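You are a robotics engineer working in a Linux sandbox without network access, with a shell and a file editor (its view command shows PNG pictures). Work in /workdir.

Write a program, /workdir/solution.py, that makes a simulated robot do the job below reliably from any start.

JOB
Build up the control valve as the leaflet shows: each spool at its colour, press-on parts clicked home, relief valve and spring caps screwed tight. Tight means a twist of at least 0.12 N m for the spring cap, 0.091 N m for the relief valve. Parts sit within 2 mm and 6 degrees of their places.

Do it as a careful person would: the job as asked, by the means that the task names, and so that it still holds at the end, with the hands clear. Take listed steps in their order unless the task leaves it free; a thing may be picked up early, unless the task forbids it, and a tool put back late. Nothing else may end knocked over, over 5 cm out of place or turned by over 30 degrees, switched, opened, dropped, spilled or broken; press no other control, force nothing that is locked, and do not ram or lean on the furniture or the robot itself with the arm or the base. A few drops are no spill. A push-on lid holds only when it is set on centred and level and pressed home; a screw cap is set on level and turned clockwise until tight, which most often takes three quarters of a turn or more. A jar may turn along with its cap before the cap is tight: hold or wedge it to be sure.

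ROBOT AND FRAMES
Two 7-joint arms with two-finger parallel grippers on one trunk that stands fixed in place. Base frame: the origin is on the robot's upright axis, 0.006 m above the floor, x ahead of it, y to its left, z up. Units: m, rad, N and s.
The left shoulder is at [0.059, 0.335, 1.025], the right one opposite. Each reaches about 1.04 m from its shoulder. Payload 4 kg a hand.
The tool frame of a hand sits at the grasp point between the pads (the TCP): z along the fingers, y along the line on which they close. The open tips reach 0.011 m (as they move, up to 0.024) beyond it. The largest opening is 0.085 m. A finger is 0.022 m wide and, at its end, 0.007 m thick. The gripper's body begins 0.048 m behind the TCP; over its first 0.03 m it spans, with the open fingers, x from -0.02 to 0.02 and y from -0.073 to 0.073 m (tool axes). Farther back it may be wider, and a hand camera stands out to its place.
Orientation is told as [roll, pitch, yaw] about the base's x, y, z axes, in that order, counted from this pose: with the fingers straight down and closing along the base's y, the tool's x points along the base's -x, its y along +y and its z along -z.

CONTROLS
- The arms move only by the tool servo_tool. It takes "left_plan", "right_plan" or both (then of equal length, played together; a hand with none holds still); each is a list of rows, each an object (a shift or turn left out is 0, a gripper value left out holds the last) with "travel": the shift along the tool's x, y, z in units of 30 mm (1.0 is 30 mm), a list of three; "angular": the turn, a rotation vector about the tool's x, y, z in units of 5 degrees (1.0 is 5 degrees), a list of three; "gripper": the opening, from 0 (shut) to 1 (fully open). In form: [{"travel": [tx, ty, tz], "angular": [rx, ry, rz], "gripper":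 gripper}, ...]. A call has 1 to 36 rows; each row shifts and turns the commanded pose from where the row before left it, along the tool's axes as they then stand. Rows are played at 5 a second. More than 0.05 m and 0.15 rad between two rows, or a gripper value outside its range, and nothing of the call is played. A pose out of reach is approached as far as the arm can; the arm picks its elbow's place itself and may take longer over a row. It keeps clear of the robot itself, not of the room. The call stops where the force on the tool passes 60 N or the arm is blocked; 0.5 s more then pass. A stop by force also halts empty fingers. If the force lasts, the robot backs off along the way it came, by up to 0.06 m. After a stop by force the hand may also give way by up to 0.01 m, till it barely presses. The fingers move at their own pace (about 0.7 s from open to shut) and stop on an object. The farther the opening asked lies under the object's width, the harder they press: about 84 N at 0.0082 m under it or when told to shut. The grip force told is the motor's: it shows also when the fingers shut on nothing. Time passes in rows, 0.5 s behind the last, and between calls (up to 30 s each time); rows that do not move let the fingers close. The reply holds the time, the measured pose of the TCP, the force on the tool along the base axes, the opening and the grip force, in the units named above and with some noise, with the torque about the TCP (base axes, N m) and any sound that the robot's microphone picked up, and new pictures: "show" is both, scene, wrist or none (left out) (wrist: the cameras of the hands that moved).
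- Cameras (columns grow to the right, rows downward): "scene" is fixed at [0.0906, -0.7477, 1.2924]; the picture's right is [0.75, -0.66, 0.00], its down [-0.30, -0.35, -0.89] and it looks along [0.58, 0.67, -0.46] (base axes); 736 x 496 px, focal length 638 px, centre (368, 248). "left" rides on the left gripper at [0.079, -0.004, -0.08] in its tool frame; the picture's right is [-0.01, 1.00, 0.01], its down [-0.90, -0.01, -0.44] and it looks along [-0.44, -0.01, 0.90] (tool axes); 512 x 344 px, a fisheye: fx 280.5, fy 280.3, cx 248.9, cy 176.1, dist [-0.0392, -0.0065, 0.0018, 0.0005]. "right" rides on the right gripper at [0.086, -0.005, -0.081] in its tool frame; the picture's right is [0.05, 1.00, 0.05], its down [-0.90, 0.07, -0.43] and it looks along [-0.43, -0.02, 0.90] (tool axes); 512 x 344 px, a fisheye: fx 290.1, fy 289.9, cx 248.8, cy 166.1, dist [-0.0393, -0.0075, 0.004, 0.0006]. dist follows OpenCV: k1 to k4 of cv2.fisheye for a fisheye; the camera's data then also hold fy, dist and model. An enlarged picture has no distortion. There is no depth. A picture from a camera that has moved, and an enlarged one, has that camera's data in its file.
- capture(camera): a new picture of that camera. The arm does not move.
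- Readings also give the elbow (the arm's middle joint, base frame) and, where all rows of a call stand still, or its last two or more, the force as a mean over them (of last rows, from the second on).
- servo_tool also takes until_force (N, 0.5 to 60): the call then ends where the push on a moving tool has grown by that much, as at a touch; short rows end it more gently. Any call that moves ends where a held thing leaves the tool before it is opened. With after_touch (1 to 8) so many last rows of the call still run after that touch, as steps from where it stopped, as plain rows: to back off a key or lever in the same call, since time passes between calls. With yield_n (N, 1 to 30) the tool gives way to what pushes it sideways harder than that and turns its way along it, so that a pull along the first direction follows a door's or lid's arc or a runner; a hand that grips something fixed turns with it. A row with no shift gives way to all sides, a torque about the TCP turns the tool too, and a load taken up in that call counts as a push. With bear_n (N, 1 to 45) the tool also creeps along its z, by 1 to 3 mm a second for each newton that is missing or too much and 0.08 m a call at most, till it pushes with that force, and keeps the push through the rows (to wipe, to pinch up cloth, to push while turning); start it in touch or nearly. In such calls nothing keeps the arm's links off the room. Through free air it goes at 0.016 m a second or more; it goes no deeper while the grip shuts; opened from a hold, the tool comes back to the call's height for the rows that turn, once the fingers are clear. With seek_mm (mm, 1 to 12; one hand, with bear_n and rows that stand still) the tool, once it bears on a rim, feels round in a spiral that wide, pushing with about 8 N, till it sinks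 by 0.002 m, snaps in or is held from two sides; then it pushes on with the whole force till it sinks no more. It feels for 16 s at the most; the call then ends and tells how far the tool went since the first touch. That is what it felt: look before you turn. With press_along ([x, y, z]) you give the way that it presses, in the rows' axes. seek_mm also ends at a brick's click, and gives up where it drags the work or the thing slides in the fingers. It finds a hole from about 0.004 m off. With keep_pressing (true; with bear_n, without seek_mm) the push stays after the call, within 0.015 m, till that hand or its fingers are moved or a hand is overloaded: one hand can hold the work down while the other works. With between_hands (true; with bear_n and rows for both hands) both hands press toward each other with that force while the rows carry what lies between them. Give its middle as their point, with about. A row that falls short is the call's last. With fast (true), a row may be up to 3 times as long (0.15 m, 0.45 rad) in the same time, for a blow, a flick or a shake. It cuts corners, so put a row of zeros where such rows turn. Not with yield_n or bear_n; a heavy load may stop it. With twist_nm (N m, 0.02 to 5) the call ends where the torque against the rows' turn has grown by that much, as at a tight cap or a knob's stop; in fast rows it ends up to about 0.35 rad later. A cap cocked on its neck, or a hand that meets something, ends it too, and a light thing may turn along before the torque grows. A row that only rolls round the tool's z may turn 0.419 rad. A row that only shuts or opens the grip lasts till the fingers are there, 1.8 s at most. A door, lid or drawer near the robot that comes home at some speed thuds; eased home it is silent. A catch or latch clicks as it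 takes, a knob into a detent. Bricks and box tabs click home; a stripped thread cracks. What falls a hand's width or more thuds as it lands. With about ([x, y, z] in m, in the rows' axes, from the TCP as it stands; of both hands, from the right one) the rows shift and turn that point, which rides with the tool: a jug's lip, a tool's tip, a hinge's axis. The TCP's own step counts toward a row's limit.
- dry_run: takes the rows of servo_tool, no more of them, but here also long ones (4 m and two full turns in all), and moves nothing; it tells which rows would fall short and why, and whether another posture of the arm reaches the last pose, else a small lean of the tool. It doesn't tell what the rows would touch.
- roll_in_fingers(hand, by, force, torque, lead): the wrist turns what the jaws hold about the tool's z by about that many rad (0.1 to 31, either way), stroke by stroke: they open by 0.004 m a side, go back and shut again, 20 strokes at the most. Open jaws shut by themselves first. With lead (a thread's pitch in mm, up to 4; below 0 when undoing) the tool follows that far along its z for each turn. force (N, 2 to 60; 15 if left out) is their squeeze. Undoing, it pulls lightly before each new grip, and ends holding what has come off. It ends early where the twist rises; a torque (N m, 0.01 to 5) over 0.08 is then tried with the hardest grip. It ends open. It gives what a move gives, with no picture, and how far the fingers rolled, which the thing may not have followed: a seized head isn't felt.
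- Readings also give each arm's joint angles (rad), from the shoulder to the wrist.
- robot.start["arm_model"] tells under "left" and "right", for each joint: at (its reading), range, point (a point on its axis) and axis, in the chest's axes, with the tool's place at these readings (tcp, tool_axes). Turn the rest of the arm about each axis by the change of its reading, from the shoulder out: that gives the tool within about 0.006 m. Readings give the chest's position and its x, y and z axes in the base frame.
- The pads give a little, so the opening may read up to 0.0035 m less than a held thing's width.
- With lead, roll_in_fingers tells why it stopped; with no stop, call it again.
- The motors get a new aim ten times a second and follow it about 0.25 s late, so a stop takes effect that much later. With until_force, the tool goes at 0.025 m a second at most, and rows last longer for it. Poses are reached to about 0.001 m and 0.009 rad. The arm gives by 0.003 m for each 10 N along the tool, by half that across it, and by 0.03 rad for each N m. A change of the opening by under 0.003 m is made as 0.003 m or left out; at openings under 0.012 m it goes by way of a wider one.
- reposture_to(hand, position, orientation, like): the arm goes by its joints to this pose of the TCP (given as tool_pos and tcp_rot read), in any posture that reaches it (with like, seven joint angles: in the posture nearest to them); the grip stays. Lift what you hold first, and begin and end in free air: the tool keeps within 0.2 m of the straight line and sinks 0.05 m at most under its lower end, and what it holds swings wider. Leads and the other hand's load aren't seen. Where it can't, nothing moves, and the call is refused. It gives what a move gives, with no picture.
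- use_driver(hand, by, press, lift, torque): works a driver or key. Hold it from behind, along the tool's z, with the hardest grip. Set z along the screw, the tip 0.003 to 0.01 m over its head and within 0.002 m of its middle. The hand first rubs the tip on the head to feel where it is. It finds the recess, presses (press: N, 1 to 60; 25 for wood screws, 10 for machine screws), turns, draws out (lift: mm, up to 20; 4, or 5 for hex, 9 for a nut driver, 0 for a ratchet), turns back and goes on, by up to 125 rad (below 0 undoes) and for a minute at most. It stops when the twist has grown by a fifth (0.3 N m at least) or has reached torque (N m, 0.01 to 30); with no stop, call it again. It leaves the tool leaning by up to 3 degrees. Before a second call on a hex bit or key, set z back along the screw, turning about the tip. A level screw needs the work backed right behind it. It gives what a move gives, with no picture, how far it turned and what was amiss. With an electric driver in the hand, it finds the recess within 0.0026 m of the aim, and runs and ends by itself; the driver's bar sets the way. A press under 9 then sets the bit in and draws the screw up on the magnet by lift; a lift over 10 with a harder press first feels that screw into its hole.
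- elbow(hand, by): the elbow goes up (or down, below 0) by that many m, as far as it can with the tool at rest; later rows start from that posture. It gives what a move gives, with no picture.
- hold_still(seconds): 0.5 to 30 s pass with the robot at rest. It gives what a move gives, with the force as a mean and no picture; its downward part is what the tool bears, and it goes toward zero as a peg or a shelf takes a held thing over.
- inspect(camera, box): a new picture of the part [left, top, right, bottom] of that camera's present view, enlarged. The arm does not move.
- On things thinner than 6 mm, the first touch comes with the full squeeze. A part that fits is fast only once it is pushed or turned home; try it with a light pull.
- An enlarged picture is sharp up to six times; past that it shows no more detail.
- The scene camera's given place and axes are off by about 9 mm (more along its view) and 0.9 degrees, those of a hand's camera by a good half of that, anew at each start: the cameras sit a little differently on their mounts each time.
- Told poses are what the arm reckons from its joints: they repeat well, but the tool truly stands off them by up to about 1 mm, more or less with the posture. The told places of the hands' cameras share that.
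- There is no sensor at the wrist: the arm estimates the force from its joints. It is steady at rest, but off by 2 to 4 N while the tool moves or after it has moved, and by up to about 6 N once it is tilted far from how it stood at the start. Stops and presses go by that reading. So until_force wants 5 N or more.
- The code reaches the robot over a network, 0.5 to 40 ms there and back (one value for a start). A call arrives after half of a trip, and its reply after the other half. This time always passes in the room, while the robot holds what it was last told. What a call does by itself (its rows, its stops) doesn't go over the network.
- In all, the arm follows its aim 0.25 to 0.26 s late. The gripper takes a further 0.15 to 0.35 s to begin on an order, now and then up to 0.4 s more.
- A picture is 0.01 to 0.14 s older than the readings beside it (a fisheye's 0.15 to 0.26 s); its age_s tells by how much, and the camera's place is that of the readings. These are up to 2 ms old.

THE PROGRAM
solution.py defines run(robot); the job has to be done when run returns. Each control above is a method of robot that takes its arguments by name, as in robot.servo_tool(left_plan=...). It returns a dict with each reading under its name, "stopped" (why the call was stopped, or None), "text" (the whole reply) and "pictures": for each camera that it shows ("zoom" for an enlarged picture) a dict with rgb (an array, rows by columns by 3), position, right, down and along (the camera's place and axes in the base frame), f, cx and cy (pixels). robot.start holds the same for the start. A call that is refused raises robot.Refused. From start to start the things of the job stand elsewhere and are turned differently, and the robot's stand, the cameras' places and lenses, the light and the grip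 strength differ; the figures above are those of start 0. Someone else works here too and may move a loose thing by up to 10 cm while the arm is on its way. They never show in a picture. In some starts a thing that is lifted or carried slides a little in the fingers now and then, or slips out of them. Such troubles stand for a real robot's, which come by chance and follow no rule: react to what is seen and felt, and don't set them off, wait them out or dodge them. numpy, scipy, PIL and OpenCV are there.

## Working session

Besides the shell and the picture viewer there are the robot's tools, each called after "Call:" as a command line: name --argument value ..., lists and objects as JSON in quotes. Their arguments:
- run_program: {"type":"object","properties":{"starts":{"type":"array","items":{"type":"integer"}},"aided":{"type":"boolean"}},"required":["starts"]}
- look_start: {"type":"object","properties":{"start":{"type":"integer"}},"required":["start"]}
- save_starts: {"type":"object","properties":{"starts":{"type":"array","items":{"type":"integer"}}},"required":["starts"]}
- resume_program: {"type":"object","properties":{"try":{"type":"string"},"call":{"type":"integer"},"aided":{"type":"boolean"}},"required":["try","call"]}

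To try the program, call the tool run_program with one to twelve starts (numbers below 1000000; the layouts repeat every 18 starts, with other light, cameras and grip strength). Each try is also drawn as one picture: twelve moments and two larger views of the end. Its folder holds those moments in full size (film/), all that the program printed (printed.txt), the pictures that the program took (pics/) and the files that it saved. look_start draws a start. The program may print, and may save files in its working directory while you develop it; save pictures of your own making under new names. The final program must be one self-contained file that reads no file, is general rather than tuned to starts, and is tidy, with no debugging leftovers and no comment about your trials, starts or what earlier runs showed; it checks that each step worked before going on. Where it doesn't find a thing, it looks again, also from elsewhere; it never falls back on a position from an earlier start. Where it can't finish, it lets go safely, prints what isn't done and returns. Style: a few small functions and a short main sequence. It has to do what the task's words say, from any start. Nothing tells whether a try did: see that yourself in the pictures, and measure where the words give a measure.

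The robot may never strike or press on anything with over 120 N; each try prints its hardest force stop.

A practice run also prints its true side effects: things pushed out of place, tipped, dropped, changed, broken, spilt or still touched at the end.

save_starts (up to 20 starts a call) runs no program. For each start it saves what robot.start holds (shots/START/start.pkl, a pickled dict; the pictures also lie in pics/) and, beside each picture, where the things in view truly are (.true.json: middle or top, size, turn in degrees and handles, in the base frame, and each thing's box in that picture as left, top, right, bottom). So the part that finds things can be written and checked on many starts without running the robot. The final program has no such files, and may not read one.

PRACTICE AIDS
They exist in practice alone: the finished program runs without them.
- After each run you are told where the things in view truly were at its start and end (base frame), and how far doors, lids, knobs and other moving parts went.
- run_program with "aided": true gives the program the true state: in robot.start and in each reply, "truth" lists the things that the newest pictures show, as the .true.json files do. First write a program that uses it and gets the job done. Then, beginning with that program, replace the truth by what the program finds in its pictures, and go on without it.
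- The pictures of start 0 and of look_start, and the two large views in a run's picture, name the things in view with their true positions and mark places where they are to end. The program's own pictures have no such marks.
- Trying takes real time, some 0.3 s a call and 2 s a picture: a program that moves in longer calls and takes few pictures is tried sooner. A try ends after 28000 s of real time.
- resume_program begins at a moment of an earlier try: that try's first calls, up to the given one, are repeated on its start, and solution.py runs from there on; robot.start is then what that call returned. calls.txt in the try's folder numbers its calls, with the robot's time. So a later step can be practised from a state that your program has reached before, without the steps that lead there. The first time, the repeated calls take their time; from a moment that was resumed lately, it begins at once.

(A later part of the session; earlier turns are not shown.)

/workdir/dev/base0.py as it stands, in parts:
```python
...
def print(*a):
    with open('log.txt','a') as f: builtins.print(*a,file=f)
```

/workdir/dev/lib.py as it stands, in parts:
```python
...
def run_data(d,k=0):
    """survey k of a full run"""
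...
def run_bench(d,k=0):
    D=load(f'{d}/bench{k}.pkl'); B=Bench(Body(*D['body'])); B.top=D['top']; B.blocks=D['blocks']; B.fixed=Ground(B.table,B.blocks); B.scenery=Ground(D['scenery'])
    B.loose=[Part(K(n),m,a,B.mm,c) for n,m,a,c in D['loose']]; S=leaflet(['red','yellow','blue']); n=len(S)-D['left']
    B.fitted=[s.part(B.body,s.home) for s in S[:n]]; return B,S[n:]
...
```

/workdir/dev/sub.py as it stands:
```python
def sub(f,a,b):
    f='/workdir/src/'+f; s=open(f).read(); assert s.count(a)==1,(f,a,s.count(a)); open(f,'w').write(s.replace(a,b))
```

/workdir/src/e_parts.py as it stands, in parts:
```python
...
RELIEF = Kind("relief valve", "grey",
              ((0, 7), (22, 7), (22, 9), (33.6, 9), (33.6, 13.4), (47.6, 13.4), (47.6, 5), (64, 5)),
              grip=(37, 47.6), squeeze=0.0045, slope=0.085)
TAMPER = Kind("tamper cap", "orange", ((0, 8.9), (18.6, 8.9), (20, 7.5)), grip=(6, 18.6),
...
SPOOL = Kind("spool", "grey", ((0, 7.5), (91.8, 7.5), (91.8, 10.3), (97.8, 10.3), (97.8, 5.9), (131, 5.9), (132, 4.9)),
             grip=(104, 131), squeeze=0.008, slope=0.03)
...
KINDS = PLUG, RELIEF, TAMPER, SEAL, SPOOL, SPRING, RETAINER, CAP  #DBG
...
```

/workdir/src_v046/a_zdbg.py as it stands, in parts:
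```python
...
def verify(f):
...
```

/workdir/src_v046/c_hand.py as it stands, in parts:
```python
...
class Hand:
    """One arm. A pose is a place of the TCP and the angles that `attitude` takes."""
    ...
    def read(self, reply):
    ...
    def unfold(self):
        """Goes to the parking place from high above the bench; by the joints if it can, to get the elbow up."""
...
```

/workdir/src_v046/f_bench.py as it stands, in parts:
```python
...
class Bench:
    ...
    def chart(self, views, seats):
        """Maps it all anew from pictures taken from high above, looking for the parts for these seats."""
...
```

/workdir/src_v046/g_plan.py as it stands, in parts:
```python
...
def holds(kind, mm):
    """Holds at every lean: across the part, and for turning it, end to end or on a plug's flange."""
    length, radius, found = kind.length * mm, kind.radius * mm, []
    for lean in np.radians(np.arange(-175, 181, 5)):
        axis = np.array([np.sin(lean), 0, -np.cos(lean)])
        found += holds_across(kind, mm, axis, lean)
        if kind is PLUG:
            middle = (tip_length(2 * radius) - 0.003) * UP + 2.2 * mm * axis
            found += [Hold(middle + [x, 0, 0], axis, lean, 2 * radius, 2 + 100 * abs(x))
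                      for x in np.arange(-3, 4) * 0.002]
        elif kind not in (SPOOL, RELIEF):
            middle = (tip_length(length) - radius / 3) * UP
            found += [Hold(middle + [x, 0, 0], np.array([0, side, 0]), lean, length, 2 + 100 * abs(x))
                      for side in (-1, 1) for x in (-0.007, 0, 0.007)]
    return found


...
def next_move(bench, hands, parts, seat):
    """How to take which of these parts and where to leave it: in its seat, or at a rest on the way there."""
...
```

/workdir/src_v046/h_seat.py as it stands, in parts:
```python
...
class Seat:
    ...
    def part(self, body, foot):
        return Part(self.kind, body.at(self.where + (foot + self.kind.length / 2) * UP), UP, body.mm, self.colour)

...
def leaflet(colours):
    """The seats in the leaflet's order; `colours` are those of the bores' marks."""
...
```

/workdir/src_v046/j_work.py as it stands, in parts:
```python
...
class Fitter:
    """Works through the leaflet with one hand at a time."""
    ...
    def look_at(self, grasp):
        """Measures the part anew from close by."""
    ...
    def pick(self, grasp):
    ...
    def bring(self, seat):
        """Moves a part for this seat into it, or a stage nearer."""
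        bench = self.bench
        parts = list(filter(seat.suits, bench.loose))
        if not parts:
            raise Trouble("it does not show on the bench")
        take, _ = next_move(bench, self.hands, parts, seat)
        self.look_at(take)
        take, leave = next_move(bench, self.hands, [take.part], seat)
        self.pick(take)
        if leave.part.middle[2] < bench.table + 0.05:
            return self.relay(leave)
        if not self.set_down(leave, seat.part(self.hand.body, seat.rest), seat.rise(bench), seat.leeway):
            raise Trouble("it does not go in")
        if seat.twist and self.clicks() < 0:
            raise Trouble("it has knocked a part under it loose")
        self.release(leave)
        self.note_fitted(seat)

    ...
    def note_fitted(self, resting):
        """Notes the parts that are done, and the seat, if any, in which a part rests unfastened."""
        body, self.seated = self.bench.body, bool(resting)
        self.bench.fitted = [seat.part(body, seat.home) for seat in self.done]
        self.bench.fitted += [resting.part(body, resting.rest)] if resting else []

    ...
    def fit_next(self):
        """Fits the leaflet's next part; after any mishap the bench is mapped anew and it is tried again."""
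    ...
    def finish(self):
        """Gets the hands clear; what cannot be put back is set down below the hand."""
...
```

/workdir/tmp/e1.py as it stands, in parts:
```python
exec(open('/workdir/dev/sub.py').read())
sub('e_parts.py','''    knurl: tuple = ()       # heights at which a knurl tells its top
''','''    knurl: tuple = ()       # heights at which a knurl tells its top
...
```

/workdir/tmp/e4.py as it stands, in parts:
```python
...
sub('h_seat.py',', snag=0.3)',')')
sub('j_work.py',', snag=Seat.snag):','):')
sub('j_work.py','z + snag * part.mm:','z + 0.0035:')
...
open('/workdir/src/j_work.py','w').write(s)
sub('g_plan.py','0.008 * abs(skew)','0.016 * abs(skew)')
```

View /workdir/tmp/m.png

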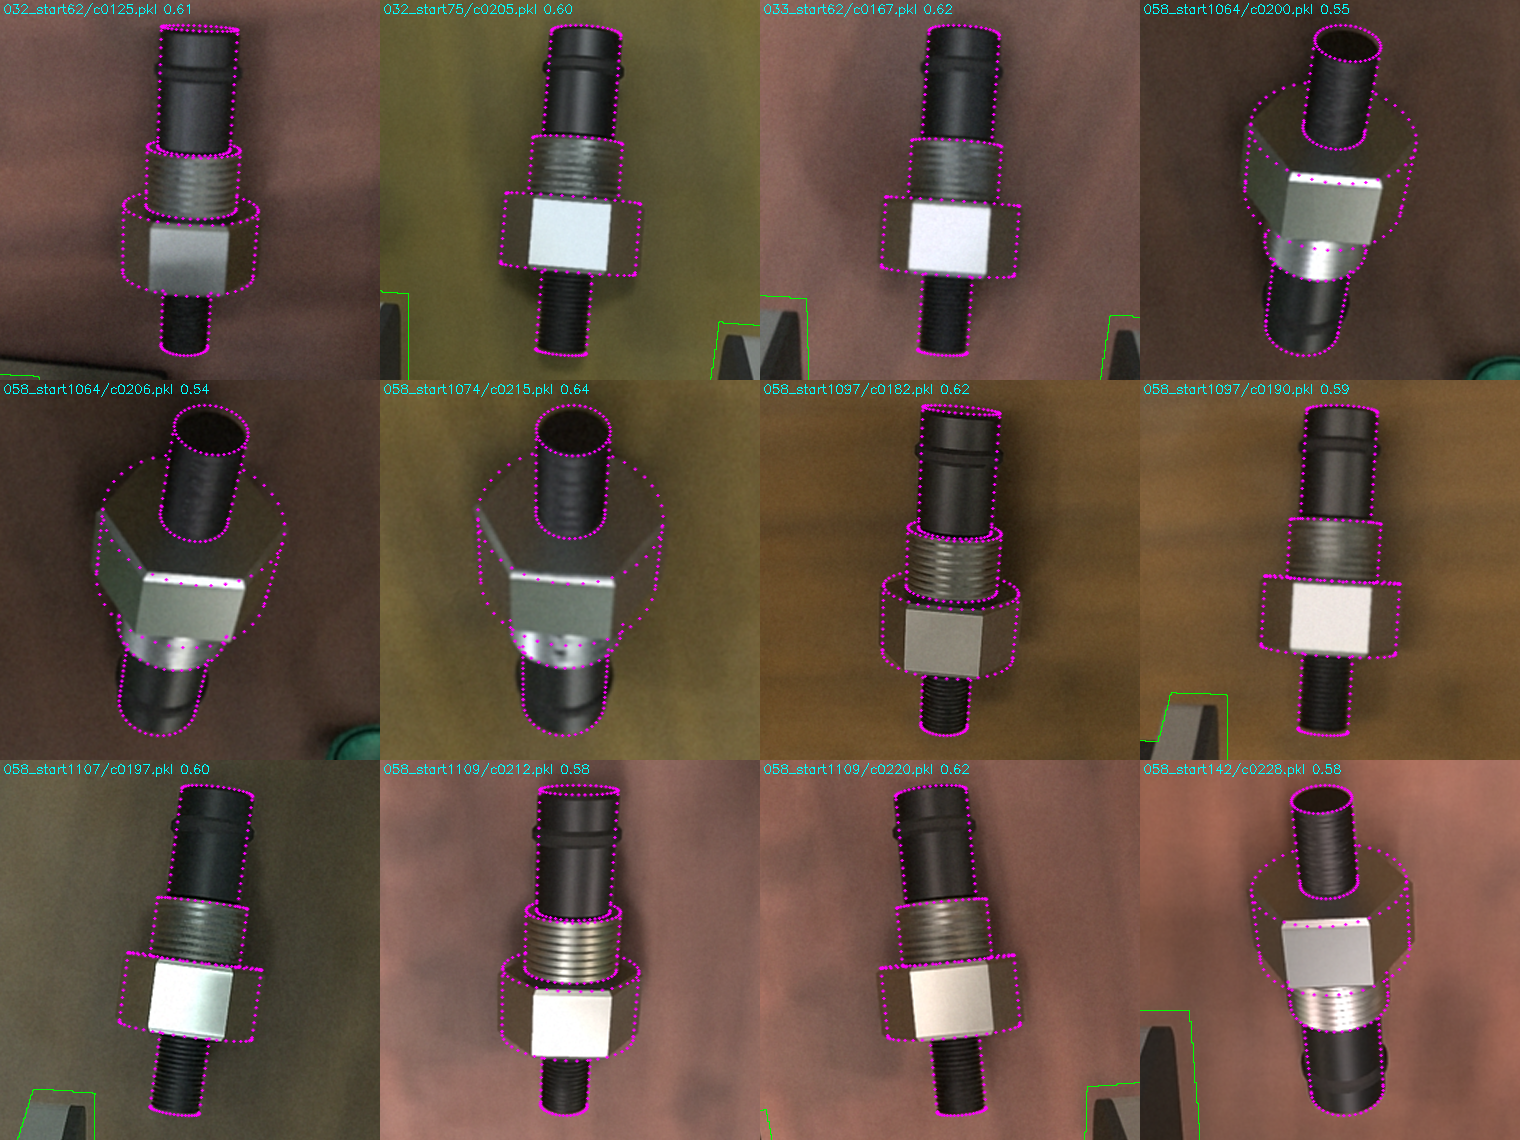

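```bash
cd /workdir && cat src/h_seat.py && cat > tmp/t79.py <<'EOF'
exec(open('/workdir/dev/lib.py').read())
import multiprocessing,io,contextlib,collections
cv2.setNumThreads(1)
for k in KINDS: object.__setattr__(k,'likeness',0.36)
def one(f):
    d=os.path.dirname(f); k=int(f.split('bench')[-1][:-4])
    try: views,body,parts,D=run_data(d,k)
    except Exception as e: return None
    if len(views)<8: return None
    B,S=run_bench(d,k); old=B.loose; S=S[D.get('seated',0):]
    cols=[p.colour for p in old if p.kind is SPOOL]; cols+=[c for c in ('red','yellow','blue') if c not in cols]
    for s,c in zip([s for s in S if s.kind is SPOOL],cols): s.colour=c
    extra=list({s.kind:s for s in leaflet(['red','yellow','blue'])}.values())
    with contextlib.redirect_stdout(io.StringIO()): B.chart(views,S+extra)
    return f[14:],[f'{p.kind.name} {p.middle.round(3)} {p.axis[2]:.0f} {p.likeness:.2f}' for p in B.loose if not [q for q in (parts+old) if q.kind is p.kind and np.linalg.norm(p.middle-q.middle)<0.007]]
if __name__=='__main__':
    F=sorted(glob.glob('/workdir/runs/0[3-9]*/bench[0-9]*.pkl'))[::4]
    print(len(F))
    with multiprocessing.Pool(2) as P:
        for r in P.imap(one,F):
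            if r and r[1]: print(*r,flush=True)
EOF
timeout 570 python3 tmp/t79.py | cut -c1-220
```

```text
# ---------------------------------------------------------------- the leaflet

@dataclass
class Seat:
    """A part's place on the body: the heights of its foot where it is let go and is home, and of the top there then."""
    kind: Kind
    where: np.ndarray
    rest: float
    home: float
    top: float
    clicks: bool = False
    twist: float = 0.0
    colour: str = ""
    leeway: float = 0.0035  # a part that stops farther above its rest has met a rim
    turned: float = 0.0     # how far its part has been screwed in

    def __str__(self):
        return f"{self.colour} {self.kind.name}".strip()

    def suits(self, part):
        return (part.kind, part.colour) == (self.kind, self.colour)

    def part(self, body, foot):
        return Part(self.kind, body.at(self.where + (foot + self.kind.length / 2) * UP), UP, body.mm, self.colour)

    def stack(self, bench):
        """The parts already fitted at the same place."""
        return [part for part in bench.fitted if np.linalg.norm((part.middle - bench.body.at(self.where))[:2]) < 0.01]

    def rise(self, bench):
        """How far above its rest the part has to come in from."""
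        return bench.ground().under(bench.body.at(self.where)) - bench.body.at(self.rest * UP)[2] + 0.013


def leaflet(colours):
    """The seats in the leaflet's order; `colours` are those of the bores' marks."""
    bores, colours = BORES[::-1], colours[::-1]
    return [*(Seat(PLUG, port, -7, -8.2, 14.8, clicks=True) for port in PORTS[::-1]),
            Seat(RELIEF, RELIEF_PORT, -28.3, -33.6, 30.4, twist=0.091),
            Seat(TAMPER, RELIEF_PORT, 15.3, 14.1, 34.1, clicks=True),
            *(Seat(SEAL, bore, 7, 0, 10, clicks=True, leeway=0) for bore in bores),
            *(Seat(SPOOL, bore, -81.8, -81.8, 50.2, colour=colour) for bore, colour in zip(bores, colours)),
            *(Seat(SPRING, bore, 16, 16, 50.2) for bore in bores),
            *(Seat(RETAINER, bore, 43.2, 42, 54.1, clicks=True) for bore in bores),
            *(Seat(CAP, bore, 5.7, 0.3, 61.7, twist=0.12) for bore in bores[[1, 0, 2]])]


85
032_start59/bench0.pkl ['port plug [0.666 0.55  0.828] -0 0.38', 'tamper cap [0.611 0.015 0.863] 0 0.45', 'seal [0.593 0.131 0.859] 1 0.41', 'spring [0.639 0.138 0.872] 0 0.46', 'retainer [0.659 0.172 0.768] 1 0.40', 'sp
032_start62/bench2.pkl ['port plug [0.663 0.329 0.818] 1 0.39', 'relief valve [ 0.962 -0.688  0.748] 0 0.46', 'tamper cap [ 0.579 -0.043  0.854] 1 0.49', 'seal [ 0.561 -0.153  0.849] 1 0.45', 'spool [ 0.57  -0.005  0.854
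032_start72/bench2.pkl ['tamper cap [ 0.62  -0.024  0.84 ] 0 0.47', 'seal [ 0.628 -0.134  0.837] 1 0.42', 'spring [ 0.664 -0.078  0.848] 0 0.45', 'retainer [ 1.036 -0.464  0.74 ] 1 0.36', 'spring cap [0.701 0.346 0.816] 
032_start72/bench6.pkl ['tamper cap [ 0.621 -0.028  0.84 ] 0 0.42', 'seal [ 0.627 -0.135  0.837] 1 0.45', 'spring [ 0.661 -0.024  0.848] 0 0.45', 'retainer [ 0.625 -0.081  0.838] 1 0.51', 'spring cap [0.7   0.352 0.827] 
032_start75/bench3.pkl ['port plug [0.616 0.04  0.774] 1 0.62', 'relief valve [ 0.537 -0.01   0.782] 1 0.38', 'tamper cap [ 0.613 -0.065  0.865] 0 0.48', 'spring [ 0.599 -0.224  0.772] 0 0.44', 'retainer [ 0.608 -0.122  
032_start81/bench2.pkl ['port plug [ 0.601 -0.106  0.861] 1 0.37', 'relief valve [ 0.881 -0.43   0.78 ] 1 0.55', 'tamper cap [ 0.555 -0.081  0.859] 0 0.50', 'seal [0.571 0.027 0.855] 1 0.44', 'retainer [ 0.549 -0.05   0.
032_start81/bench6.pkl ['relief valve [ 0.985 -0.543  0.762] 0 0.37', 'tamper cap [ 0.553 -0.083  0.86 ] 1 0.57', 'seal [0.569 0.029 0.855] 1 0.53', 'retainer [ 0.548 -0.122  0.767] 1 0.54', 'spring cap [ 0.992 -0.557  0
032_start85/bench2.pkl ['port plug [0.473 0.331 0.823] 1 0.62', 'relief valve [ 1.028 -0.61   0.754] 0 0.44', 'tamper cap [ 0.52  -0.178  0.858] 0 0.68', 'seal [ 0.513 -0.058  0.854] 1 0.43', 'spring [1.039 0.49  0.749] 
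032_start86/bench2.pkl ['relief valve [ 0.965 -0.705  0.746] 0 0.40', 'tamper cap [ 0.542 -0.241  0.844] 1 0.58', 'seal [ 0.539 -0.135  0.839] 1 0.52', 'spring [1.054 0.445 0.742] 0 0.46', 'retainer [ 0.531 -0.064  0.755
032_start87/bench0.pkl ['port plug [0.629 0.222 0.816] -0 0.42', 'relief valve [1.02  0.442 0.749] 0 0.39', 'tamper cap [ 0.583 -0.246  0.852] 1 0.40', 'seal [ 0.574 -0.128  0.847] 1 0.45', 'spring [ 0.62  -0.179  0.86 ]
032_start87/bench4.pkl ['spring cap [ 0.979 -0.492  0.754] 0 0.43', 'tamper cap [ 0.583 -0.242  0.851] 0 0.42', 'seal [ 0.572 -0.127  0.847] 1 0.38', 'spring [1.016 0.438 0.749] 1 0.37', 'retainer [ 0.994 -0.51   0.746] 
033_start59/bench0.pkl ['port plug [0.665 0.55  0.828] -0 0.37', 'relief valve [0.665 0.399 0.832] 0 0.36', 'tamper cap [0.612 0.014 0.863] 0 0.44', 'seal [0.594 0.133 0.859] 1 0.41', 'spring [0.638 0.137 0.872] 0 0.42',
033_start62/bench0.pkl ['port plug [0.663 0.33  0.817] -0 0.38', 'relief valve [0.598 0.04  0.781] 1 0.45', 'tamper cap [ 0.578 -0.04   0.854] 1 0.50', 'seal [ 0.562 -0.156  0.849] 1 0.46', 'spring [ 0.626 -0.041  0.862]
033_start71/bench0.pkl ['port plug [0.502 0.261 0.822] 1 0.42', 'relief valve [ 1.012 -0.54   0.751] 0 0.44', 'tamper cap [ 0.515 -0.121  0.859] 1 0.61', 'seal [0.525 0.264 0.823] 0 0.41', 'spring [ 0.579 -0.16   0.765] 
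033_start72/bench2.pkl ['port plug [0.697 0.239 0.808] -0 0.37', 'relief valve [0.7   0.34  0.828] 1 0.42', 'tamper cap [ 0.62  -0.024  0.84 ] 0 0.44', 'seal [ 0.627 -0.135  0.837] 1 0.42', 'spring [ 0.66  -0.024  0.848]
033_start72/bench6.pkl ['relief valve [0.726 0.2   0.828] 1 0.38', 'tamper cap [ 0.62  -0.028  0.84 ] 0 0.39', 'seal [ 0.627 -0.135  0.837] 1 0.45', 'spring [ 0.66  -0.023  0.848] 0 0.44', 'retainer [ 1.034 -0.464  0.74 
033_start81/bench3.pkl ['tamper cap [ 0.555 -0.083  0.86 ] 1 0.70', 'port plug [ 0.555 -0.068  0.861] 1 0.41', 'relief valve [ 0.877 -0.447  0.78 ] 1 0.73', 'seal [0.569 0.027 0.855] 1 0.52', 'spring [ 0.604 -0.128  0.77
033_start88/bench1.pkl ['tamper cap [ 0.587 -0.187  0.851] 0 0.49', 'seal [ 0.59  -0.077  0.848] 1 0.42', 'spool [0.672 0.227 0.817] 0 0.36', 'spring [ 0.633 -0.135  0.86 ] 0 0.48', 'retainer [ 0.654 -0.224  0.764] 0 0.4
033_start88/bench5.pkl ['port plug [ 0.586 -0.173  0.854] 1 0.37', 'tamper cap [ 0.588 -0.189  0.851] 0 0.63', 'seal [ 0.595 -0.077  0.848] 1 0.48', 'spring [ 0.628 -0.19   0.86 ] 0 0.45', 'retainer [ 0.652 -0.003  0.764
034_start72/bench2.pkl ['relief valve [0.701 0.34  0.828] 1 0.42', 'tamper cap [ 0.619 -0.025  0.84 ] 0 0.44', 'seal [ 0.628 -0.134  0.837] 1 0.43', 'spring [ 0.67  -0.131  0.848] 0 0.47', 'retainer [ 1.037 -0.464  0.74 
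034_start72/bench6.pkl ['tamper cap [ 0.621 -0.028  0.84 ] 0 0.40', 'seal [ 0.627 -0.135  0.837] 1 0.46', 'spring [ 0.69  -0.169  0.755] 0 0.38', 'retainer [ 0.624 -0.081  0.837] 1 0.50', 'spring cap [0.702 0.353 0.827] 
034_start75/bench3.pkl ['relief valve [1.088 0.401 0.763] 0 0.39', 'tamper cap [ 0.613 -0.064  0.865] 0 0.47', 'spring [ 0.599 -0.23   0.772] 0 0.43', 'retainer [ 0.601 -0.097  0.76 ] 0 0.47', 'spring cap [1.092 0.376 0.
034_start81/bench0.pkl ['relief valve [ 0.883 -0.44   0.78 ] 1 0.72', 'tamper cap [ 0.555 -0.083  0.859] 0 0.56', 'seal [0.57  0.027 0.855] 1 0.44', 'spring [0.609 0.018 0.867] 0 0.49', 'retainer [ 0.601 -0.035  0.864] 1
034_start81/bench4.pkl ['port plug [ 0.599 -0.106  0.86 ] -0 0.38', 'relief valve [ 0.958 -0.546  0.762] 0 0.44', 'tamper cap [ 0.553 -0.083  0.859] 0 0.54', 'seal [0.569 0.027 0.855] 1 0.43', 'spring [0.611 0.019 0.867]
034_start88/bench1.pkl ['port plug [0.673 0.155 0.819] 1 0.43', 'relief valve [0.669 0.118 0.821] 0 0.38', 'tamper cap [ 0.587 -0.187  0.851] 0 0.49', 'seal [ 0.591 -0.076  0.848] 1 0.43', 'spring [ 0.637 -0.082  0.86 ] 
034_start88/bench5.pkl ['port plug [ 0.585 -0.174  0.854] 1 0.38', 'tamper cap [ 0.588 -0.189  0.851] 0 0.64', 'seal [ 0.595 -0.078  0.848] 1 0.48', 'spring [ 0.629 -0.19   0.86 ] 0 0.49', 'retainer [0.596 0.016 0.76 ] 1
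035_start72/bench2.pkl ['port plug [0.715 0.339 0.808] -0 0.38', 'relief valve [0.7   0.34  0.828] 1 0.43', 'tamper cap [ 0.62  -0.024  0.84 ] 0 0.47', 'seal [ 0.628 -0.134  0.837] 1 0.41', 'spring [ 0.665 -0.078  0.848]
035_start75/bench2.pkl ['port plug [0.618 0.037 0.775] 1 0.43', 'relief valve [ 0.537 -0.007  0.782] -1 0.39', 'tamper cap [ 0.613 -0.062  0.865] 0 0.44', 'spring [0.769 0.103 0.829] 0 0.39', 'retainer [ 1.026 -0.563  0.
035_start88/bench2.pkl ['relief valve [ 0.628 -0.197  0.882] 1 0.37', 'tamper cap [ 0.588 -0.19   0.851] 0 0.53', 'seal [ 0.595 -0.077  0.848] 1 0.45', 'spring [ 0.634 -0.082  0.86 ] 0 0.44', 'retainer [ 0.627 -0.192  0.
036_start54/bench3.pkl ['tamper cap [ 0.66  -0.025  0.849] 1 0.51', 'seal [ 0.672 -0.137  0.85 ] 0 0.40', 'retainer [ 0.61  -0.011  0.755] 0 0.60', 'spring cap [ 0.645 -0.139  0.848] 0 0.41']
036_start55/bench11.pkl ['spring cap [ 0.647 -0.149  0.863] 0 0.37', 'tamper cap [ 0.607 -0.031  0.855] 1 0.43', 'seal [ 0.609 -0.144  0.85 ] 1 0.39', 'retainer [ 0.6   -0.104  0.764] 0 0.59']
036_start55/bench5.pkl ['port plug [ 0.666 -0.163  0.855] -0 0.41', 'relief valve [ 0.613 -0.164  0.786] 1 0.50', 'tamper cap [ 0.607 -0.02   0.855] 1 0.47', 'seal [1.084 0.522 0.754] 0 0.43', 'retainer [ 0.599 -0.176  0
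036_start55/bench9.pkl ['spring cap [ 0.99  -0.477  0.76 ] 0 0.48', 'tamper cap [ 0.606 -0.03   0.854] 0 0.41', 'seal [ 0.606 -0.14   0.856] 0 0.40', 'spring [ 0.672 -0.18   0.767] 1 0.36', 'retainer [ 0.965 -0.466  0.74
036_start56/bench3.pkl ['tamper cap [0.555 0.104 0.851] 1 0.50', 'seal [ 0.583 -0.015  0.846] 1 0.49', 'spring [0.597 0.112 0.859] 0 0.49', 'retainer [ 1.014 -0.228  0.743] 0 0.36', 'spring cap [0.553 0.153 0.86 ] 0 0.39
036_start56/bench7.pkl ['relief valve [ 1.066 -0.247  0.766] -1 0.47', 'tamper cap [0.553 0.102 0.851] 1 0.46', 'seal [ 0.582 -0.016  0.846] 1 0.51', 'retainer [ 1.067 -0.268  0.743] 0 0.48']
036_start58/bench1.pkl ['tamper cap [ 0.533 -0.02   0.855] 0 0.46', 'relief valve [ 0.529 -0.108  0.781] 1 0.39', 'tamper cap [ 0.964 -0.406  0.743] 1 0.40', 'seal [ 0.525 -0.087  0.851] 1 0.49', 'spool [ 0.52  -0.106  0
036_start60/bench1.pkl ['tamper cap [ 0.6   -0.108  0.841] 0 0.52', 'seal [ 0.608 -0.052  0.837] 1 0.44', 'spring [ 0.648 -0.057  0.849] 0 0.49', 'retainer [ 0.991 -0.53   0.738] 1 0.36', 'spring cap [ 1.002 -0.552  0.74
037_start101/bench0.pkl ['port plug [ 0.646 -0.171  0.856] -0 0.37', 'tamper cap [ 0.582 -0.159  0.855] 0 0.53', 'seal [1.059 0.517 0.746] 0 0.38', 'spring [ 1.039 -0.605  0.743] 0 0.41', 'retainer [ 1.049 -0.437  0.744]
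037_start103/bench2.pkl ['relief valve [ 1.022 -0.644  0.753] 0 0.48', 'tamper cap [ 0.522 -0.18   0.858] 0 0.56', 'seal [ 0.559 -0.061  0.869] 0 0.44', 'spring [0.51  0.044 0.766] 1 0.49', 'retainer [ 0.517 -0.121  0.85
037_start104/bench0.pkl ['relief valve [ 0.972 -0.698  0.746] 0 0.40', 'tamper cap [ 0.542 -0.238  0.844] 1 0.57', 'seal [ 0.537 -0.138  0.845] 0 0.63', 'spring [ 0.545 -0.104  0.843] 0 0.51', 'retainer [ 0.613 -0.164  0
```

```bash
cd /workdir && ls -t tmp/x_*.py | head -8 && cat $(ls -t tmp/x_*.py | grep -v -e tumble -e survey | head -2) && cat dev/build.sh && cat src/a_zdbg.py && cat runs/046_start144/printed.txt && tail -3 runs/046_start144/calls.txt | cut -c1-200
```

```text
tmp/x_tumble.py
tmp/x_survey2.py
tmp/x_two.py
tmp/x_survey.py
tmp/x_fall.py
tmp/x_seal.py
tmp/x_mix.py
tmp/x_top.py


def run(robot):
    robot = Spy(robot)
    hands = [Hand(robot, side) for side in ("right", "left")]
    for hand in hands:
        hand.unfold()
    f = Fitter(hands); f.fit_next(); f.fit_next(); f.finish(); verify(f)


def drop(self, part, rng):
    bench = self.bench
    seat = [s for s in self.seats if s.suits(part)][0]
    take, _ = next_move(bench, self.hands, [part], seat)
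    self.look_at(take); take, _ = next_move(bench, self.hands, [take.part], seat); self.pick(take)
    hand = take.hand; spots = list(bench.free_spots([])); spot = spots[(2 if hand.side == 'right' else 3)]
    angles = tilted(hand.easy_yaw(spot) + rng.choice([-1, 1]) * rng.uniform(0.9, 1.7), 1.1); axes = attitude(angles)
    low = min((np.vstack([hand_points(round(hand.width, 3))] + hand.load.solids()) @ axes.T)[:, 2])
    self.travel(hand, hand.pose(spot - axes @ hand.load.middle * [1, 1, 0] + (0.003 - low) * UP, angles))
    self.release(take); hand.go(hand.aim[0] + 0.08 * UP)
    bench.loose.append(replace(part, kind=CAP, middle=spot + 0.03 * UP))

_takes = takes
def run(robot):
    global takes
    robot = Spy(robot)
    pos = np.array(robot.start['pictures']['scene']['position'])
    rng = np.random.default_rng(int(abs(pos * [1, 7, 31]).sum() * 1e4))
    hands = [Hand(robot, side) for side in ("right", "left")]
    for hand in hands:
        hand.unfold()
    f = Fitter(hands); f.survey()
    for kind in (SPRING, TAMPER, SPRING, SEAL, RETAINER):
        try:
            drop(f, [p for p in f.bench.loose if p.kind is kind][0], rng)
        except Trouble as t:
            log('TROUBLE drop', t); f.withdraw()
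    f.withdraw(); f.survey()
    for part in [p for p in f.bench.loose if abs(p.axis[2]) < 0.5 and p.kind is not CAP]:
        want = rng.choice([0, 0, 0.25, -0.25, 0.5])
        def takes(bench, hands, p, skew=0.0):
            return {k: t for k, t in _takes(bench, hands, p, skew).items() if t.fall > 0.0024 and skew == want and abs(t.hold.axis[1]) > 0.5}
        try:
            log('NOTE result', f.move_aside([part]), f.bench.loose[-1].middle, f.bench.loose[-1].axis)
        except Trouble as t:
            log('TROUBLE fall', t); f.withdraw()
    takes = _takes
    f.withdraw(); f.survey()
    for p in f.bench.loose: log('NOTE loose', p.kind.name, p.middle, p.axis.round(1))
    caps = [p for p in f.bench.loose if p.kind is CAP]
    part = min([p for p in f.bench.loose if p.kind in (SEAL, SPRING, RETAINER, TAMPER, PLUG)], key=lambda p: min(np.linalg.norm(p.middle - c.middle) for c in caps))
    def takes(bench, hands, p, skew=0.0):
        return {} if p is part else _takes(bench, hands, p, skew)
    log('NOTE free', part.kind.name, part.middle)
    f.set_free([part])
    f.finish()
#!/bin/bash
# build.sh [extra file] : debug build
cd /workdir; cat src/*.py $1 > solution.py; python3 -m py_compile solution.py
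#DBG<
import pickle, time, os, sys
np.set_printoptions(precision=4, suppress=True, linewidth=220)
DBG = {'n': 0, 't': 0, 'calls': 0, 'live': False}
def log(*a):
    if not DBG['live']: return print(*a)
    with open('log.txt', 'a') as f: print(f"#{DBG['calls']} {DBG['t']:.0f}s", *a, file=f)
def say(h, tag):
    r = h.reply
    extra = [l for l in r['text'].split('\n') if not l.startswith(('t:', 'left_', 'right_', 'chest', 'left joints', 'right joints'))]
    log(f"[{tag}] {h.side[0]} p={h.place} a={h.angles.round(3)} F={h.force} Tz={r[h.side+'_wrist_torque'][2]} w={h.width} gf={r[h.side+'_gripper_force']}", *[e[:330] for e in extra])
class Spy:
    def __init__(s, robot):
        s._r = robot; s.start = robot.start; s.Refused = robot.Refused; DBG['live'] = True; DBG['robot'] = s
    def __getattr__(s, name):
        def call(**kw):
            DBG['calls'] += 1
            r = getattr(s._r, name)(**kw)
            DBG['t'] = r.get('t', DBG['t'])
            if name == 'inspect' and kw['camera'] != 'scene':
                p = dict(r['pictures']['zoom']); p['side'] = kw['camera']; p['truth'] = r.get('truth'); p['rgb'] = None; p.update(DBG.get('extra', {}))
                pickle.dump(p, open(f"c{DBG['calls']:04d}.pkl", 'wb'))
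                cv2.imwrite(f"c{DBG['calls']:04d}.png", r['pictures']['zoom']['rgb'][..., ::-1])
            if r.get('truth'): DBG['truth'] = r['truth']
            return r
        return call
def scene_zoom(name, P, half=0.06):
    robot = DBG['robot']
    if 'scene' not in DBG:
        DBG['scene'] = (robot.start.get('pictures') or {}).get('scene') or robot.capture(camera='scene')['pictures']['scene']
    c = DBG['scene']; d = np.array(P) - c['position']; z = d @ c['along']
    u = c['cx'] + c['f'] * (d @ c['right']) / z; v = c['cy'] + c['f'] * (d @ c['down']) / z; h = c['f'] * half / z
    u = np.clip(u, h * 1.48, 736 - h * 1.48); v = np.clip(v, h, 496 - h)
    r = robot.inspect(camera='scene', box=[max(0, int(u - h * 1.48)), max(0, int(v - h)), min(736, int(u + h * 1.48)), min(496, int(v + h))])
    cv2.imwrite(f"s{DBG['calls']:04d}_{name}.png", r['pictures']['zoom']['rgb'][..., ::-1])
def truth_near(P, name=''):
    T = [t for t in DBG.get('truth', []) if name in t['name']]
    if not T: return None
    t = min(T, key=lambda t: np.linalg.norm(np.array(t['centre']) - P))
    return (t['name'], t['centre'], t['foot_top_z'], t['tilt'], t['yaw'])
def dump_bench(f):
    B = f.bench; b = B.body
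    log('BENCH', [sum(p.kind is k for p in B.loose) for k in KINDS], [(p.kind.name, p.axis.round(1)) for p in B.loose if p.axis[2] < 0.9])
    pickle.dump(dict(body=(b.origin, b.yaw, b.mm), top=B.top, blocks=B.blocks, scenery=B.scenery.heights, loose=[(p.kind.name, p.middle, p.axis, p.colour) for p in B.loose],
        cal={h.side: (h.body.origin, h.body.yaw, h.body.mm, h.mount) for h in f.hands}, left=len(f.seats), seated=f.seated), open(f'bench{f.surveys - 1}.pkl', 'wb'))
def check_load(hand, tag):
    p = hand.held(); DBG['note'] = (tag, p.kind.name, p.middle, p.axis, p.mm)
    v = hand.picture(p.middle, 0.02 + p.kind.length * p.mm / 2)
    q, sc = fit_edges([v], p, Ground(0))
    log(tag, 'in hand', (q.middle - p.middle) @ hand.axes * 1000, round(sc, 2), 'w', hand.width, truth_near(p.middle), p.middle)
def verify(f):
    b = f.bench.body; T = {}
    for w in (*BORES, RELIEF_PORT, *PORTS):
        scene_zoom('v', b.at(w + 20 * UP), 0.025)
        T.update({(t['name'], *t['centre']): t for t in DBG.get('truth', [])})
        if not T: break
    scene_zoom('end', b.origin, 0.1)
    out = []
    for seat in leaflet(f.colours) if T else ():
        p = seat.part(b, seat.home); name = {'seal': 'spool seal', 'spring': 'centring', 'spool': seat.colour}.get(seat.kind.name, seat.kind.name)
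        c = [(np.array(t['centre']) - p.middle) * 1000 for t in T.values() if name in t['name']]
        e = min(c, key=np.linalg.norm, default=np.full(3, 999)); out.append(f'{e[2]:.1f}' + ('' if np.hypot(*e[:2]) < 2 else '!'))
    log('VERIFY', *out)
#DBG>
relief valve: it slipped out of the fingers
relief valve: it does not show on the bench
relief valve: it slipped out of the fingers
relief valve: it does not show on the bench
relief valve: it does not show on the bench
relief valve: no hand can take it there
relief valve: it does not show on the bench
relief valve: no hand can take it there
Stopped: the relief valve could not be fitted. Not done: relief valve, tamper cap, seal, seal, seal, blue spool, yellow spool, red spool, spring, spring, spring, retainer, retainer, retainer, spring cap, spring cap, spring cap.
265 676.4 s servo_tool
266 676.4 s inspect
267 683.6 s reposture_to
```

```bash
cd /workdir && cat src/c_hand.py
```

```text
# ---------------------------------------------------------------- arms

UPPER_ARM, FOREARM, WRIST_TO_TCP = 0.4208, 0.3143, 0.3096
REACH = 0.731
ELBOW_UP = [-0.73, 0.15, 0, 1.6, 0, 1.4, 2.27]
OPEN = 0.085
PAD = 0.011     # half a finger's width
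GIVE = 0.0006   # how far the aim runs ahead of the tool for each newton that it presses
SPREAD = 0.25   # how far the tool would slide outward meanwhile, as a share of that
WRIST_BOXES = np.array([[(-20, 20), (-30, 30), (-99, -48)], [(-37, 37), (-22, 22), (-360, -99)],
                        [(-22, 22), (-38, 38), (-360, -99)], [(-51, -33), (-17, 17), (-118, -81)],
                        [(62, 106), (-19, 21), (-112, -67)], [(35, 66), (-13, 13), (-128, -95)],
                        [(35, 76), (-44, 44), (-168, -137)]]) / 1000


def tip_length(width):
    """How far the fingertips stand beyond the TCP at this opening."""
    return np.sqrt(0.0572 ** 2 - (width / 2 - 0.0052) ** 2) - 0.0329


def finger_boxes(width):
    """Both fingers as boxes: x, y and z ranges in the tool's axes."""
    pad, tip = 500 * width, 1000 * tip_length(width)
    one = np.array([[(-11, 11), (pad, pad + 7.5), (tip - 38, tip)],
                    [(-8, 8), (pad + 7, pad + 14), (tip - 45, tip - 7)],
                    [(-20, 20), (pad + 1, pad + 14), (-48, tip - 38)],
                    [(-14, 14), (pad + 14, pad + 33), (-60, tip - 33)],
                    [(-14, 14), (pad + 30, 52 + pad / 2), (-60, -30)],
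                    [(-14, 14), (30, 66 + pad / 6), (-85, -52)]]) / 1000
    return np.vstack([one, one * [[1], [-1], [1]]])


def corners(box):
    return np.array(list(itertools.product(*box)))


@functools.cache
def hand_points(width):
    """Points on those faces of the hand that can face the bench."""
    clouds = []
    for box in np.vstack([finger_boxes(width), WRIST_BOXES]):
        cloud = corners([np.linspace(a, b, int(abs(b - a) / 0.013) + 2) for a, b in box])
        clouds.append(cloud[np.isin(cloud[:, 0], box[0]) | (cloud[:, 2] == box[2, 1])])
    return np.vstack(clouds)


def between(start, end, step=0.04, turn=0.14):
    """Poses at even steps after the first pose, up to the second."""
    shift, swing = end[0] - start[0], end[1] - start[1]
    count = int(max(np.linalg.norm(shift) / step, (abs(swing[0]) + np.hypot(*swing[1:])) / turn)) + 1
    return [(start[0] + shift * i / count, start[1] + swing * i / count) for i in range(1, count + 1)]


class Hand:
    """One arm. A pose is a place of the TCP and the angles that `attitude` takes."""

    def __init__(self, robot, side):
        self.robot, self.side = robot, side
        self.sign = 1 if side == "left" else -1
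        self.shoulder = np.array([0.06, 0.33 * self.sign, robot.start["chest position"][2]])
        self.parking = self.shoulder + [0.3, 0.27 * self.sign, 0.03], tilted(1.6 * self.sign)
        self.mount = np.zeros(6)
        self.body = None    # the valve body, as this arm reckons it
        self.load = None    # the part in the fingers, in the tool's axes
        self.clicks = 0     # how often in this step it has heard a part snap home, less how often one pop loose
        self.setbacks = 0   # how often in this step it has been stopped on its way
        self.asked_width = OPEN
        self.read(robot.start)
        self.aim = self.place, self.angles
        self.fisheye = robot.capture(camera=side)["pictures"][side]
        self.camera_place = (self.fisheye["position"] - self.place) @ self.axes
        self.camera_axes = np.array([self.fisheye[way] for way in ("right", "down", "along")]) @ self.axes

    def call(self, control, **arguments):
        try:
            reply = control(**arguments)
        except self.robot.Refused as refusal:
            raise Trouble(f"the robot refused: {refusal}") from refusal
        heard = str(reply.get("heard"))
        self.clicks += heard.count("snap") - heard.count("pop")
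        if reply.get('heard'): log('[HEARD] heard:', heard, self.side, list(arguments))  #DBG
        return reply

    def read(self, reply):
        self.reply = reply  #DBG
        self.stopped = bool(reply["stopped"])
        self.place = np.array(reply[self.side + "_tool_pos"])
        turned = Rotation.from_euler("xyz", reply[self.side + "_tcp_rot"])
        self.axes = turned.as_matrix() @ DOWN
        self.force = np.array(reply[self.side + "_force"])
        self.twist = reply[self.side + "_wrist_torque"][2]
        self.width = reply[self.side + "_gripper_width"]
        self.pinching = reply[self.side + "_gripper_force"] > 0.5 or self.width > self.asked_width + 0.002
        self.elbow = np.array(reply[self.side + "_elbow"])
        swing = np.cross(self.axes[:, 2], UP) / np.sinc(np.arccos(min(-self.axes[2, 2], 1)) / np.pi)
        yaw = (Rotation.from_rotvec(-swing) * turned).as_rotvec()[2]
        spin = -self.sign * reply[self.side + "_joint angles"][6]
        self.angles = np.array([self.unwound(self.place, yaw, spin), *swing[:2]])

    def easy_yaw(self, place):
        """The yaw at which the last joint stands in the middle of its range."""
        out = place - self.shoulder
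        return np.arctan2(out[1], out[0]) + np.pi

    def unwound(self, place, yaw, spin):
        """The yaw, counted so that moving between two yaws never crosses the last joint's stop."""
        near = self.easy_yaw(place) + spin
        return near + wrap(yaw - near)

    def posture(self, place, axes):
        """The arm's stretch, the wrist's least bend at any elbow place, and its bend and spin with the elbow up."""
        out = place - WRIST_TO_TCP * axes[:, 2] - self.shoulder
        stretch = np.linalg.norm(out)
        droop = np.arccos(np.clip((stretch ** 2 + FOREARM ** 2 - UPPER_ARM ** 2) / (2 * stretch * FOREARM), -1, 1))
        rise = np.arcsin(out[2] / stretch) - droop
        forearm = (np.cos(rise) * unit(out * [1, 1, 0]) + np.sin(rise) * UP) @ axes
        least = np.arccos(out @ axes[:, 2] / stretch) - droop
        return stretch, least, np.arccos(forearm[2]), np.arctan2(forearm[1], forearm[0])

    def strain(self, place, axes):
        """How awkward a pose is; infinite if it is out of reach, or the wrist could flip or come near the trunk."""
        stretch, least, bend, spin = self.posture(place, axes)
        ahead = place[0] - WRIST_TO_TCP * axes[0, 2]
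        if not (ahead > 0.23 and 0.27 < stretch < REACH and least > 0.15 and bend < 1.95 and abs(spin) < 2.7):
            return np.inf
        return 0.7 * (stretch / REACH) ** 16 + 0.03 / least ** 2 + 0.4 * (spin / 2.7) ** 4

    def within_reach(self, place, angles):
        """The pose, drawn level toward the shoulder and righted as far as the arm and its wrist ask."""
        axes = attitude(angles)
        out = place - WRIST_TO_TCP * axes[:, 2] - self.shoulder
        level = out * [1, 1, 0]
        drawn = place - unit(level) * max(np.linalg.norm(level) - np.sqrt(REACH ** 2 - out[2] ** 2) + 1e-4, 0)
        _, least, bend, _ = self.posture(drawn, axes)
        if least > 0.12 and bend < 1.98 or np.hypot(*angles[1:]) < 0.1:
            return drawn, angles
        return self.within_reach(place, angles * [1, 0.98, 0.98])

    def line(self, start, end, *steps):
        return [self.within_reach(*pose) for pose in between(start, end, *steps)]

    def pose(self, place, angles):
        spin = self.posture(place, attitude(angles))[3]
        return self.within_reach(place, np.array([self.unwound(place, angles[0], spin), *angles[1:]]))

    def held(self):
        """The load in the base's axes."""
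        return replace(self.load, middle=self.place + self.axes @ self.load.middle, axis=self.axes @ self.load.axis)

    def unfold(self):
        """Goes to the parking place from high above the bench; by the joints if it can, to get the elbow up."""
        place, angles = self.parking
        try:
            self.read(self.robot.reposture_to(hand=self.side, position=list(place), orientation=[0, 0, angles[0]],
                                              like=ELBOW_UP))
            self.aim = self.place, self.angles
        except self.robot.Refused:
            log('NOTE unfold refused')  #DBG
            self.go(place, angles)

    def raise_elbow(self):
        """Brings the elbow back up if it has wandered to one side."""
        wrist = self.place - WRIST_TO_TCP * self.axes[:, 2]
        log(f'elbow {(self.elbow - self.shoulder) @ unit(np.cross(wrist - self.shoulder, UP)):.3f}', self.side, self.reply[self.side + "_joint angles"])  #DBG
        if abs((self.elbow - self.shoulder) @ unit(np.cross(wrist - self.shoulder, UP))) > 0.12:
            self.read(self.call(self.robot.elbow, hand=self.side, by=0.3))
            say(self, f'RAISED {(self.elbow - self.shoulder) @ unit(np.cross(wrist - self.shoulder, UP)):.3f} {(self.place - self.aim[0]) * 1000} {self.reply[self.side + "_joint angles"]}')  #DBG

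    def rows(self, poses):
        """Rows that lead from the arm's aim through these poses."""
        rows = []
        for (place, angles), (goal, goal_angles) in itertools.pairwise([self.aim, *poses]):
            axes = attitude(angles)
            turn = Rotation.from_matrix(axes.T @ attitude(goal_angles)).as_rotvec(degrees=True)
            rows.append({"travel": list((goal - place) @ axes / 0.03), "angular": list(turn.round(6) / 5)})
        return rows

    def play(self, rows, **options):
        """Plays the rows up to any stop, and makes sure that the load is still there."""
        for first in range(0, len(rows), 36):
            self.read(self.call(self.robot.servo_tool, **{self.side + "_plan": rows[first:first + 36]}, **options))
            if self.stopped:
                self.aim = self.place, self.angles
                break
        if self.load and not self.pinching:
            say(self, 'SLIP')  #DBG
            load, self.load = self.load, None
            self.grip(max(self.width - 0.003, 0.002))
            self.aim = self.place, self.angles
            self.load = load if self.pinching and self.width > 0.003 else None
            raise Trouble("it came loose in the fingers" if self.load else "it slipped out of the fingers")

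    def follow(self, poses, width=None, settle=True):
        """Moves through free air. Rows count from the arm's aim, which is kept track of here."""
        place, angles = poses[-1]
        for _ in range(3):
            rows = self.rows(poses + poses[-1:] * (3 * settle))
            if width is not None:
                rows.insert(len(poses), {"gripper": min(width / OPEN, 1.0)})
            self.play(rows)
            miss = np.linalg.norm(self.place - place) + 0.1 * np.linalg.norm(self.angles - angles)
            trust = 0.2 if miss < 0.0032 else 1.0
            self.aim = place + trust * (self.place - place), angles + trust * (self.angles - angles)
            if self.stopped or miss > 0.0032: say(self, f'follow miss {miss*1000:.1f}')  #DBG
            if self.stopped or miss > 0.04 or np.linalg.norm(self.force) > 15:
                break
            if miss < (0.0032 if settle else 0.01):
                return
            poses = between(self.aim, (place, angles))
        if self.stopped or miss > 0.005:
            self.setbacks += 1
            raise Trouble(f"the {self.side} arm was stopped on its way")

    def go(self, place, angles=None, **options):
        self.follow(between(self.aim, self.pose(place, self.aim[1] if angles is None else angles)), **options)

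    def lower(self, place):
        """Goes down to that place or until it touches; tells whether it touched."""
        angles = self.aim[1]
        self.play(self.rows(between(self.aim, (place, angles), 0.005)), until_force=7)
        self.aim = np.r_[place[:2], self.place[2]] if self.stopped else place, angles
        say(self, f'lower {place[2]:.4f}')  #DBG
        return self.stopped

    def press(self, force):
        """Pushes straight down. The aim leans toward the shoulder, since the arm spreads as it gives."""
        angles, along = self.aim[1], unit(SPREAD * unit((self.shoulder - self.place) * [1, 1, 0]) - UP)
        self.play([{}] * 8, bear_n=force, press_along=list(along @ attitude(angles)))
        if not self.stopped:
            self.aim = self.place + along * GIVE * max(self.force[2], 0), angles
        say(self, f'press {force}')  #DBG

    def seek(self, force):
        """Feels round for a way down."""
        self.play([{}] * 8, bear_n=force, press_along=list(-UP @ attitude(self.aim[1])), seek_mm=4)
        self.aim = self.place - UP * GIVE * max(self.force[2], 0), self.angles
        say(self, f'seek {force}')  #DBG

    def turn(self, poses, **options):
        """Rolls the upright hand through poses that lie on one upright line."""
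        rows = self.rows([(poses[0][0], tilted(self.aim[1][0])), *poses])
        self.aim = poses[-1]
        self.play(rows, **options)
        if options: say(self, 'turn')  #DBG

    def grip(self, width):
        self.asked_width = width
        self.play([{"gripper": float(np.clip(width / OPEN, 0, 1))}])

    def grips(self, width):
        """Whether the fingers press on something of this width."""
        return self.pinching and width - 0.007 < self.width < width + 0.0032

    def picture(self, point, radius):
        """An enlarged picture of what lies within `radius` of the point."""
        lens = self.fisheye
        seen = self.camera_axes @ ((point - self.place) @ self.axes - self.camera_place) - self.mount[:3]
        ends = (seen[:2] + [[-radius, 0], [radius, 0]]) / max(seen[2], 0.03)
        matrix = np.array([[lens["f"], 0, lens["cx"]], [0, lens["fy"], lens["cy"]], [0, 0, 1]])
        (left, v0), (right, v1) = cv2.fisheye.distortPoints(ends[None], matrix, np.array(lens["dist"], float))[0]
        height, width = lens["rgb"].shape[:2]
        row = np.clip((v0 + v1) / 2, 8, height - 8)
        box = [np.clip(left, 0, width - 20), row - 8, np.clip(right, 20, width), row + 8]
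        DBG['extra'] = dict(side=self.side, mount=self.mount, place=self.place, axes=self.axes, width=self.width, point=point, note=DBG.pop('note', None))  #DBG
        reply = self.call(self.robot.inspect, camera=self.side, box=[int(round(edge)) for edge in box])
        fingers = [self.place + corners(box) @ self.axes.T for box in finger_boxes(max(self.width - 0.002, 0))]
        return View(reply["pictures"]["zoom"], self.mount, fingers)
```

```bash
cd /workdir && cat > tmp/e2.py <<'EOF'
exec(open('/workdir/dev/sub.py').read())
sub('e_parts.py','''grip=(37, 47.6), squeeze=0.0045, slope=0.085)''','''grip=(37, 47.6), squeeze=0.0045, slope=0.085, likeness=0.5)''')
sub('g_plan.py','''        elif kind not in (SPOOL, RELIEF):
            middle = (tip''','''        elif kind is not SPOOL:
            middle = (tip''')
sub('j_work.py','''        take, _ = next_move(bench, self.hands, parts, seat)
        self.look_at(take)
        take, leave = next_move(bench, self.hands, [take.part], seat)
        self.pick(take)
''','''        take, leave = next_move(bench, self.hands, parts, seat)
        for _ in range(2):
            expected = take.part.axis
            self.look_at(take)
            take, leave = next_move(bench, self.hands, [take.part], seat)
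            if expected @ take.part.axis > 0.9:
                break
        self.pick(take)
''')
EOF
python3 tmp/e2.py; cat > tmp/x_144.py <<'EOF'


def run(robot):
    robot = Spy(robot)
    hands = [Hand(robot, side) for side in ("right", "left")]
    for hand in hands:
        hand.unfold()
    f = Fitter(hands)
    f.done += [f.seats.pop(0), f.seats.pop(0)]; f.note_fitted(None)
    try:
        f.fit_next(); f.fit_next()
    except Trouble as t: log('END', t)
    f.finish(); verify(f)
EOF
dev/build.sh tmp/x_144.py
```

```text
(no output)
```

Call:
resume_program --try "046_start144" --call 267 --aided true

```text
start 144: the program crashed; ended at 761 s after 53 calls; force stops 0; side effects: none; picture: runs/059_start144/film.png
truly, at the start (base frame, m): red-collared spool middle [0.706, 0.294, 0.799], turned -15.0 degrees; centring spring middle [0.739, 0.437, 0.746], turned -70.0 degrees; yellow-collared spool middle [0.713, 0.248, 0.799], turned 125.0 degrees; centring spring middle [0.493, -0.138, 0.746], turned -48.0 degrees; blue-collared spool middle [0.699, 0.339, 0.799], turned -85.0 degrees; centring spring middle [0.465, 0.14, 0.746], turned -126.0 degrees; port plug middle [0.641, 0.121, 0.745], turned 74.0 degrees; port plug middle [0.592, -0.326, 0.745], turned -153.0 degrees; relief valve middle [0.72, 0.202, 0.803], turned 56.0 degrees; tamper cap middle [0.496, -0.232, 0.744], turned 143.0 degrees; spool seal middle [0.579, -0.419, 0.739], turned 175.0 degrees; spool seal middle [0.58, 0.002, 0.739], turned 6.0 degrees; spool seal middle [0.537, 0.305, 0.739], turned -39.0 degrees; spring retainer middle [0.551, 0.088, 0.74], turned -62.0 degrees; spring retainer middle [0.491, 0.001, 0.74], turned 93.0 degrees; spring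 cap middle [0.749, -0.23, 0.751], turned -41.0 degrees
truly, at the end (base frame, m): red-collared spool middle [0.706, 0.294, 0.799], turned -15.0 degrees; centring spring middle [0.739, 0.437, 0.746], turned -70.0 degrees; yellow-collared spool middle [0.713, 0.248, 0.799], turned 125.0 degrees; centring spring middle [0.493, -0.138, 0.746], turned -48.0 degrees; blue-collared spool middle [0.699, 0.34, 0.799], turned -85.0 degrees; centring spring middle [0.465, 0.14, 0.746], turned -126.0 degrees; port plug middle [0.628, 0.0, 0.835], turned 104.0 degrees; port plug middle [0.635, -0.107, 0.835], turned 132.0 degrees; relief valve middle [0.695, 0.165, 0.746], turned -144.0 degrees; tamper cap middle [0.496, -0.232, 0.744], turned 143.0 degrees; spool seal middle [0.579, -0.419, 0.739], turned 175.0 degrees; spool seal middle [0.58, 0.002, 0.739], turned 6.0 degrees; spool seal middle [0.537, 0.305, 0.739], turned -39.0 degrees; spring retainer middle [0.715, -0.088, 0.74], turned 31.0 degrees; spring retainer middle [0.551, 0.088, 0.74], turned -62.0 degrees; spring retainer middle [0.491, 0.001, 0.74], turned 93.0 degrees
Traceback (most recent call last):
  File "solution.py", line 1649, in run
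    f = Fitter(hands)
  File "solution.py", line 1292, in __init__
    body, colours = measure_valve(hands)
                    ~~~~~~~~~~~~~^^^^^^^
  File "solution.py", line 1265, in measure_valve
    body = find_body(hands[0])
  File "solution.py", line 1236, in find_body
    raise Trouble("the valve body does not show")
<run_path>.Trouble: the valve body does not show
```

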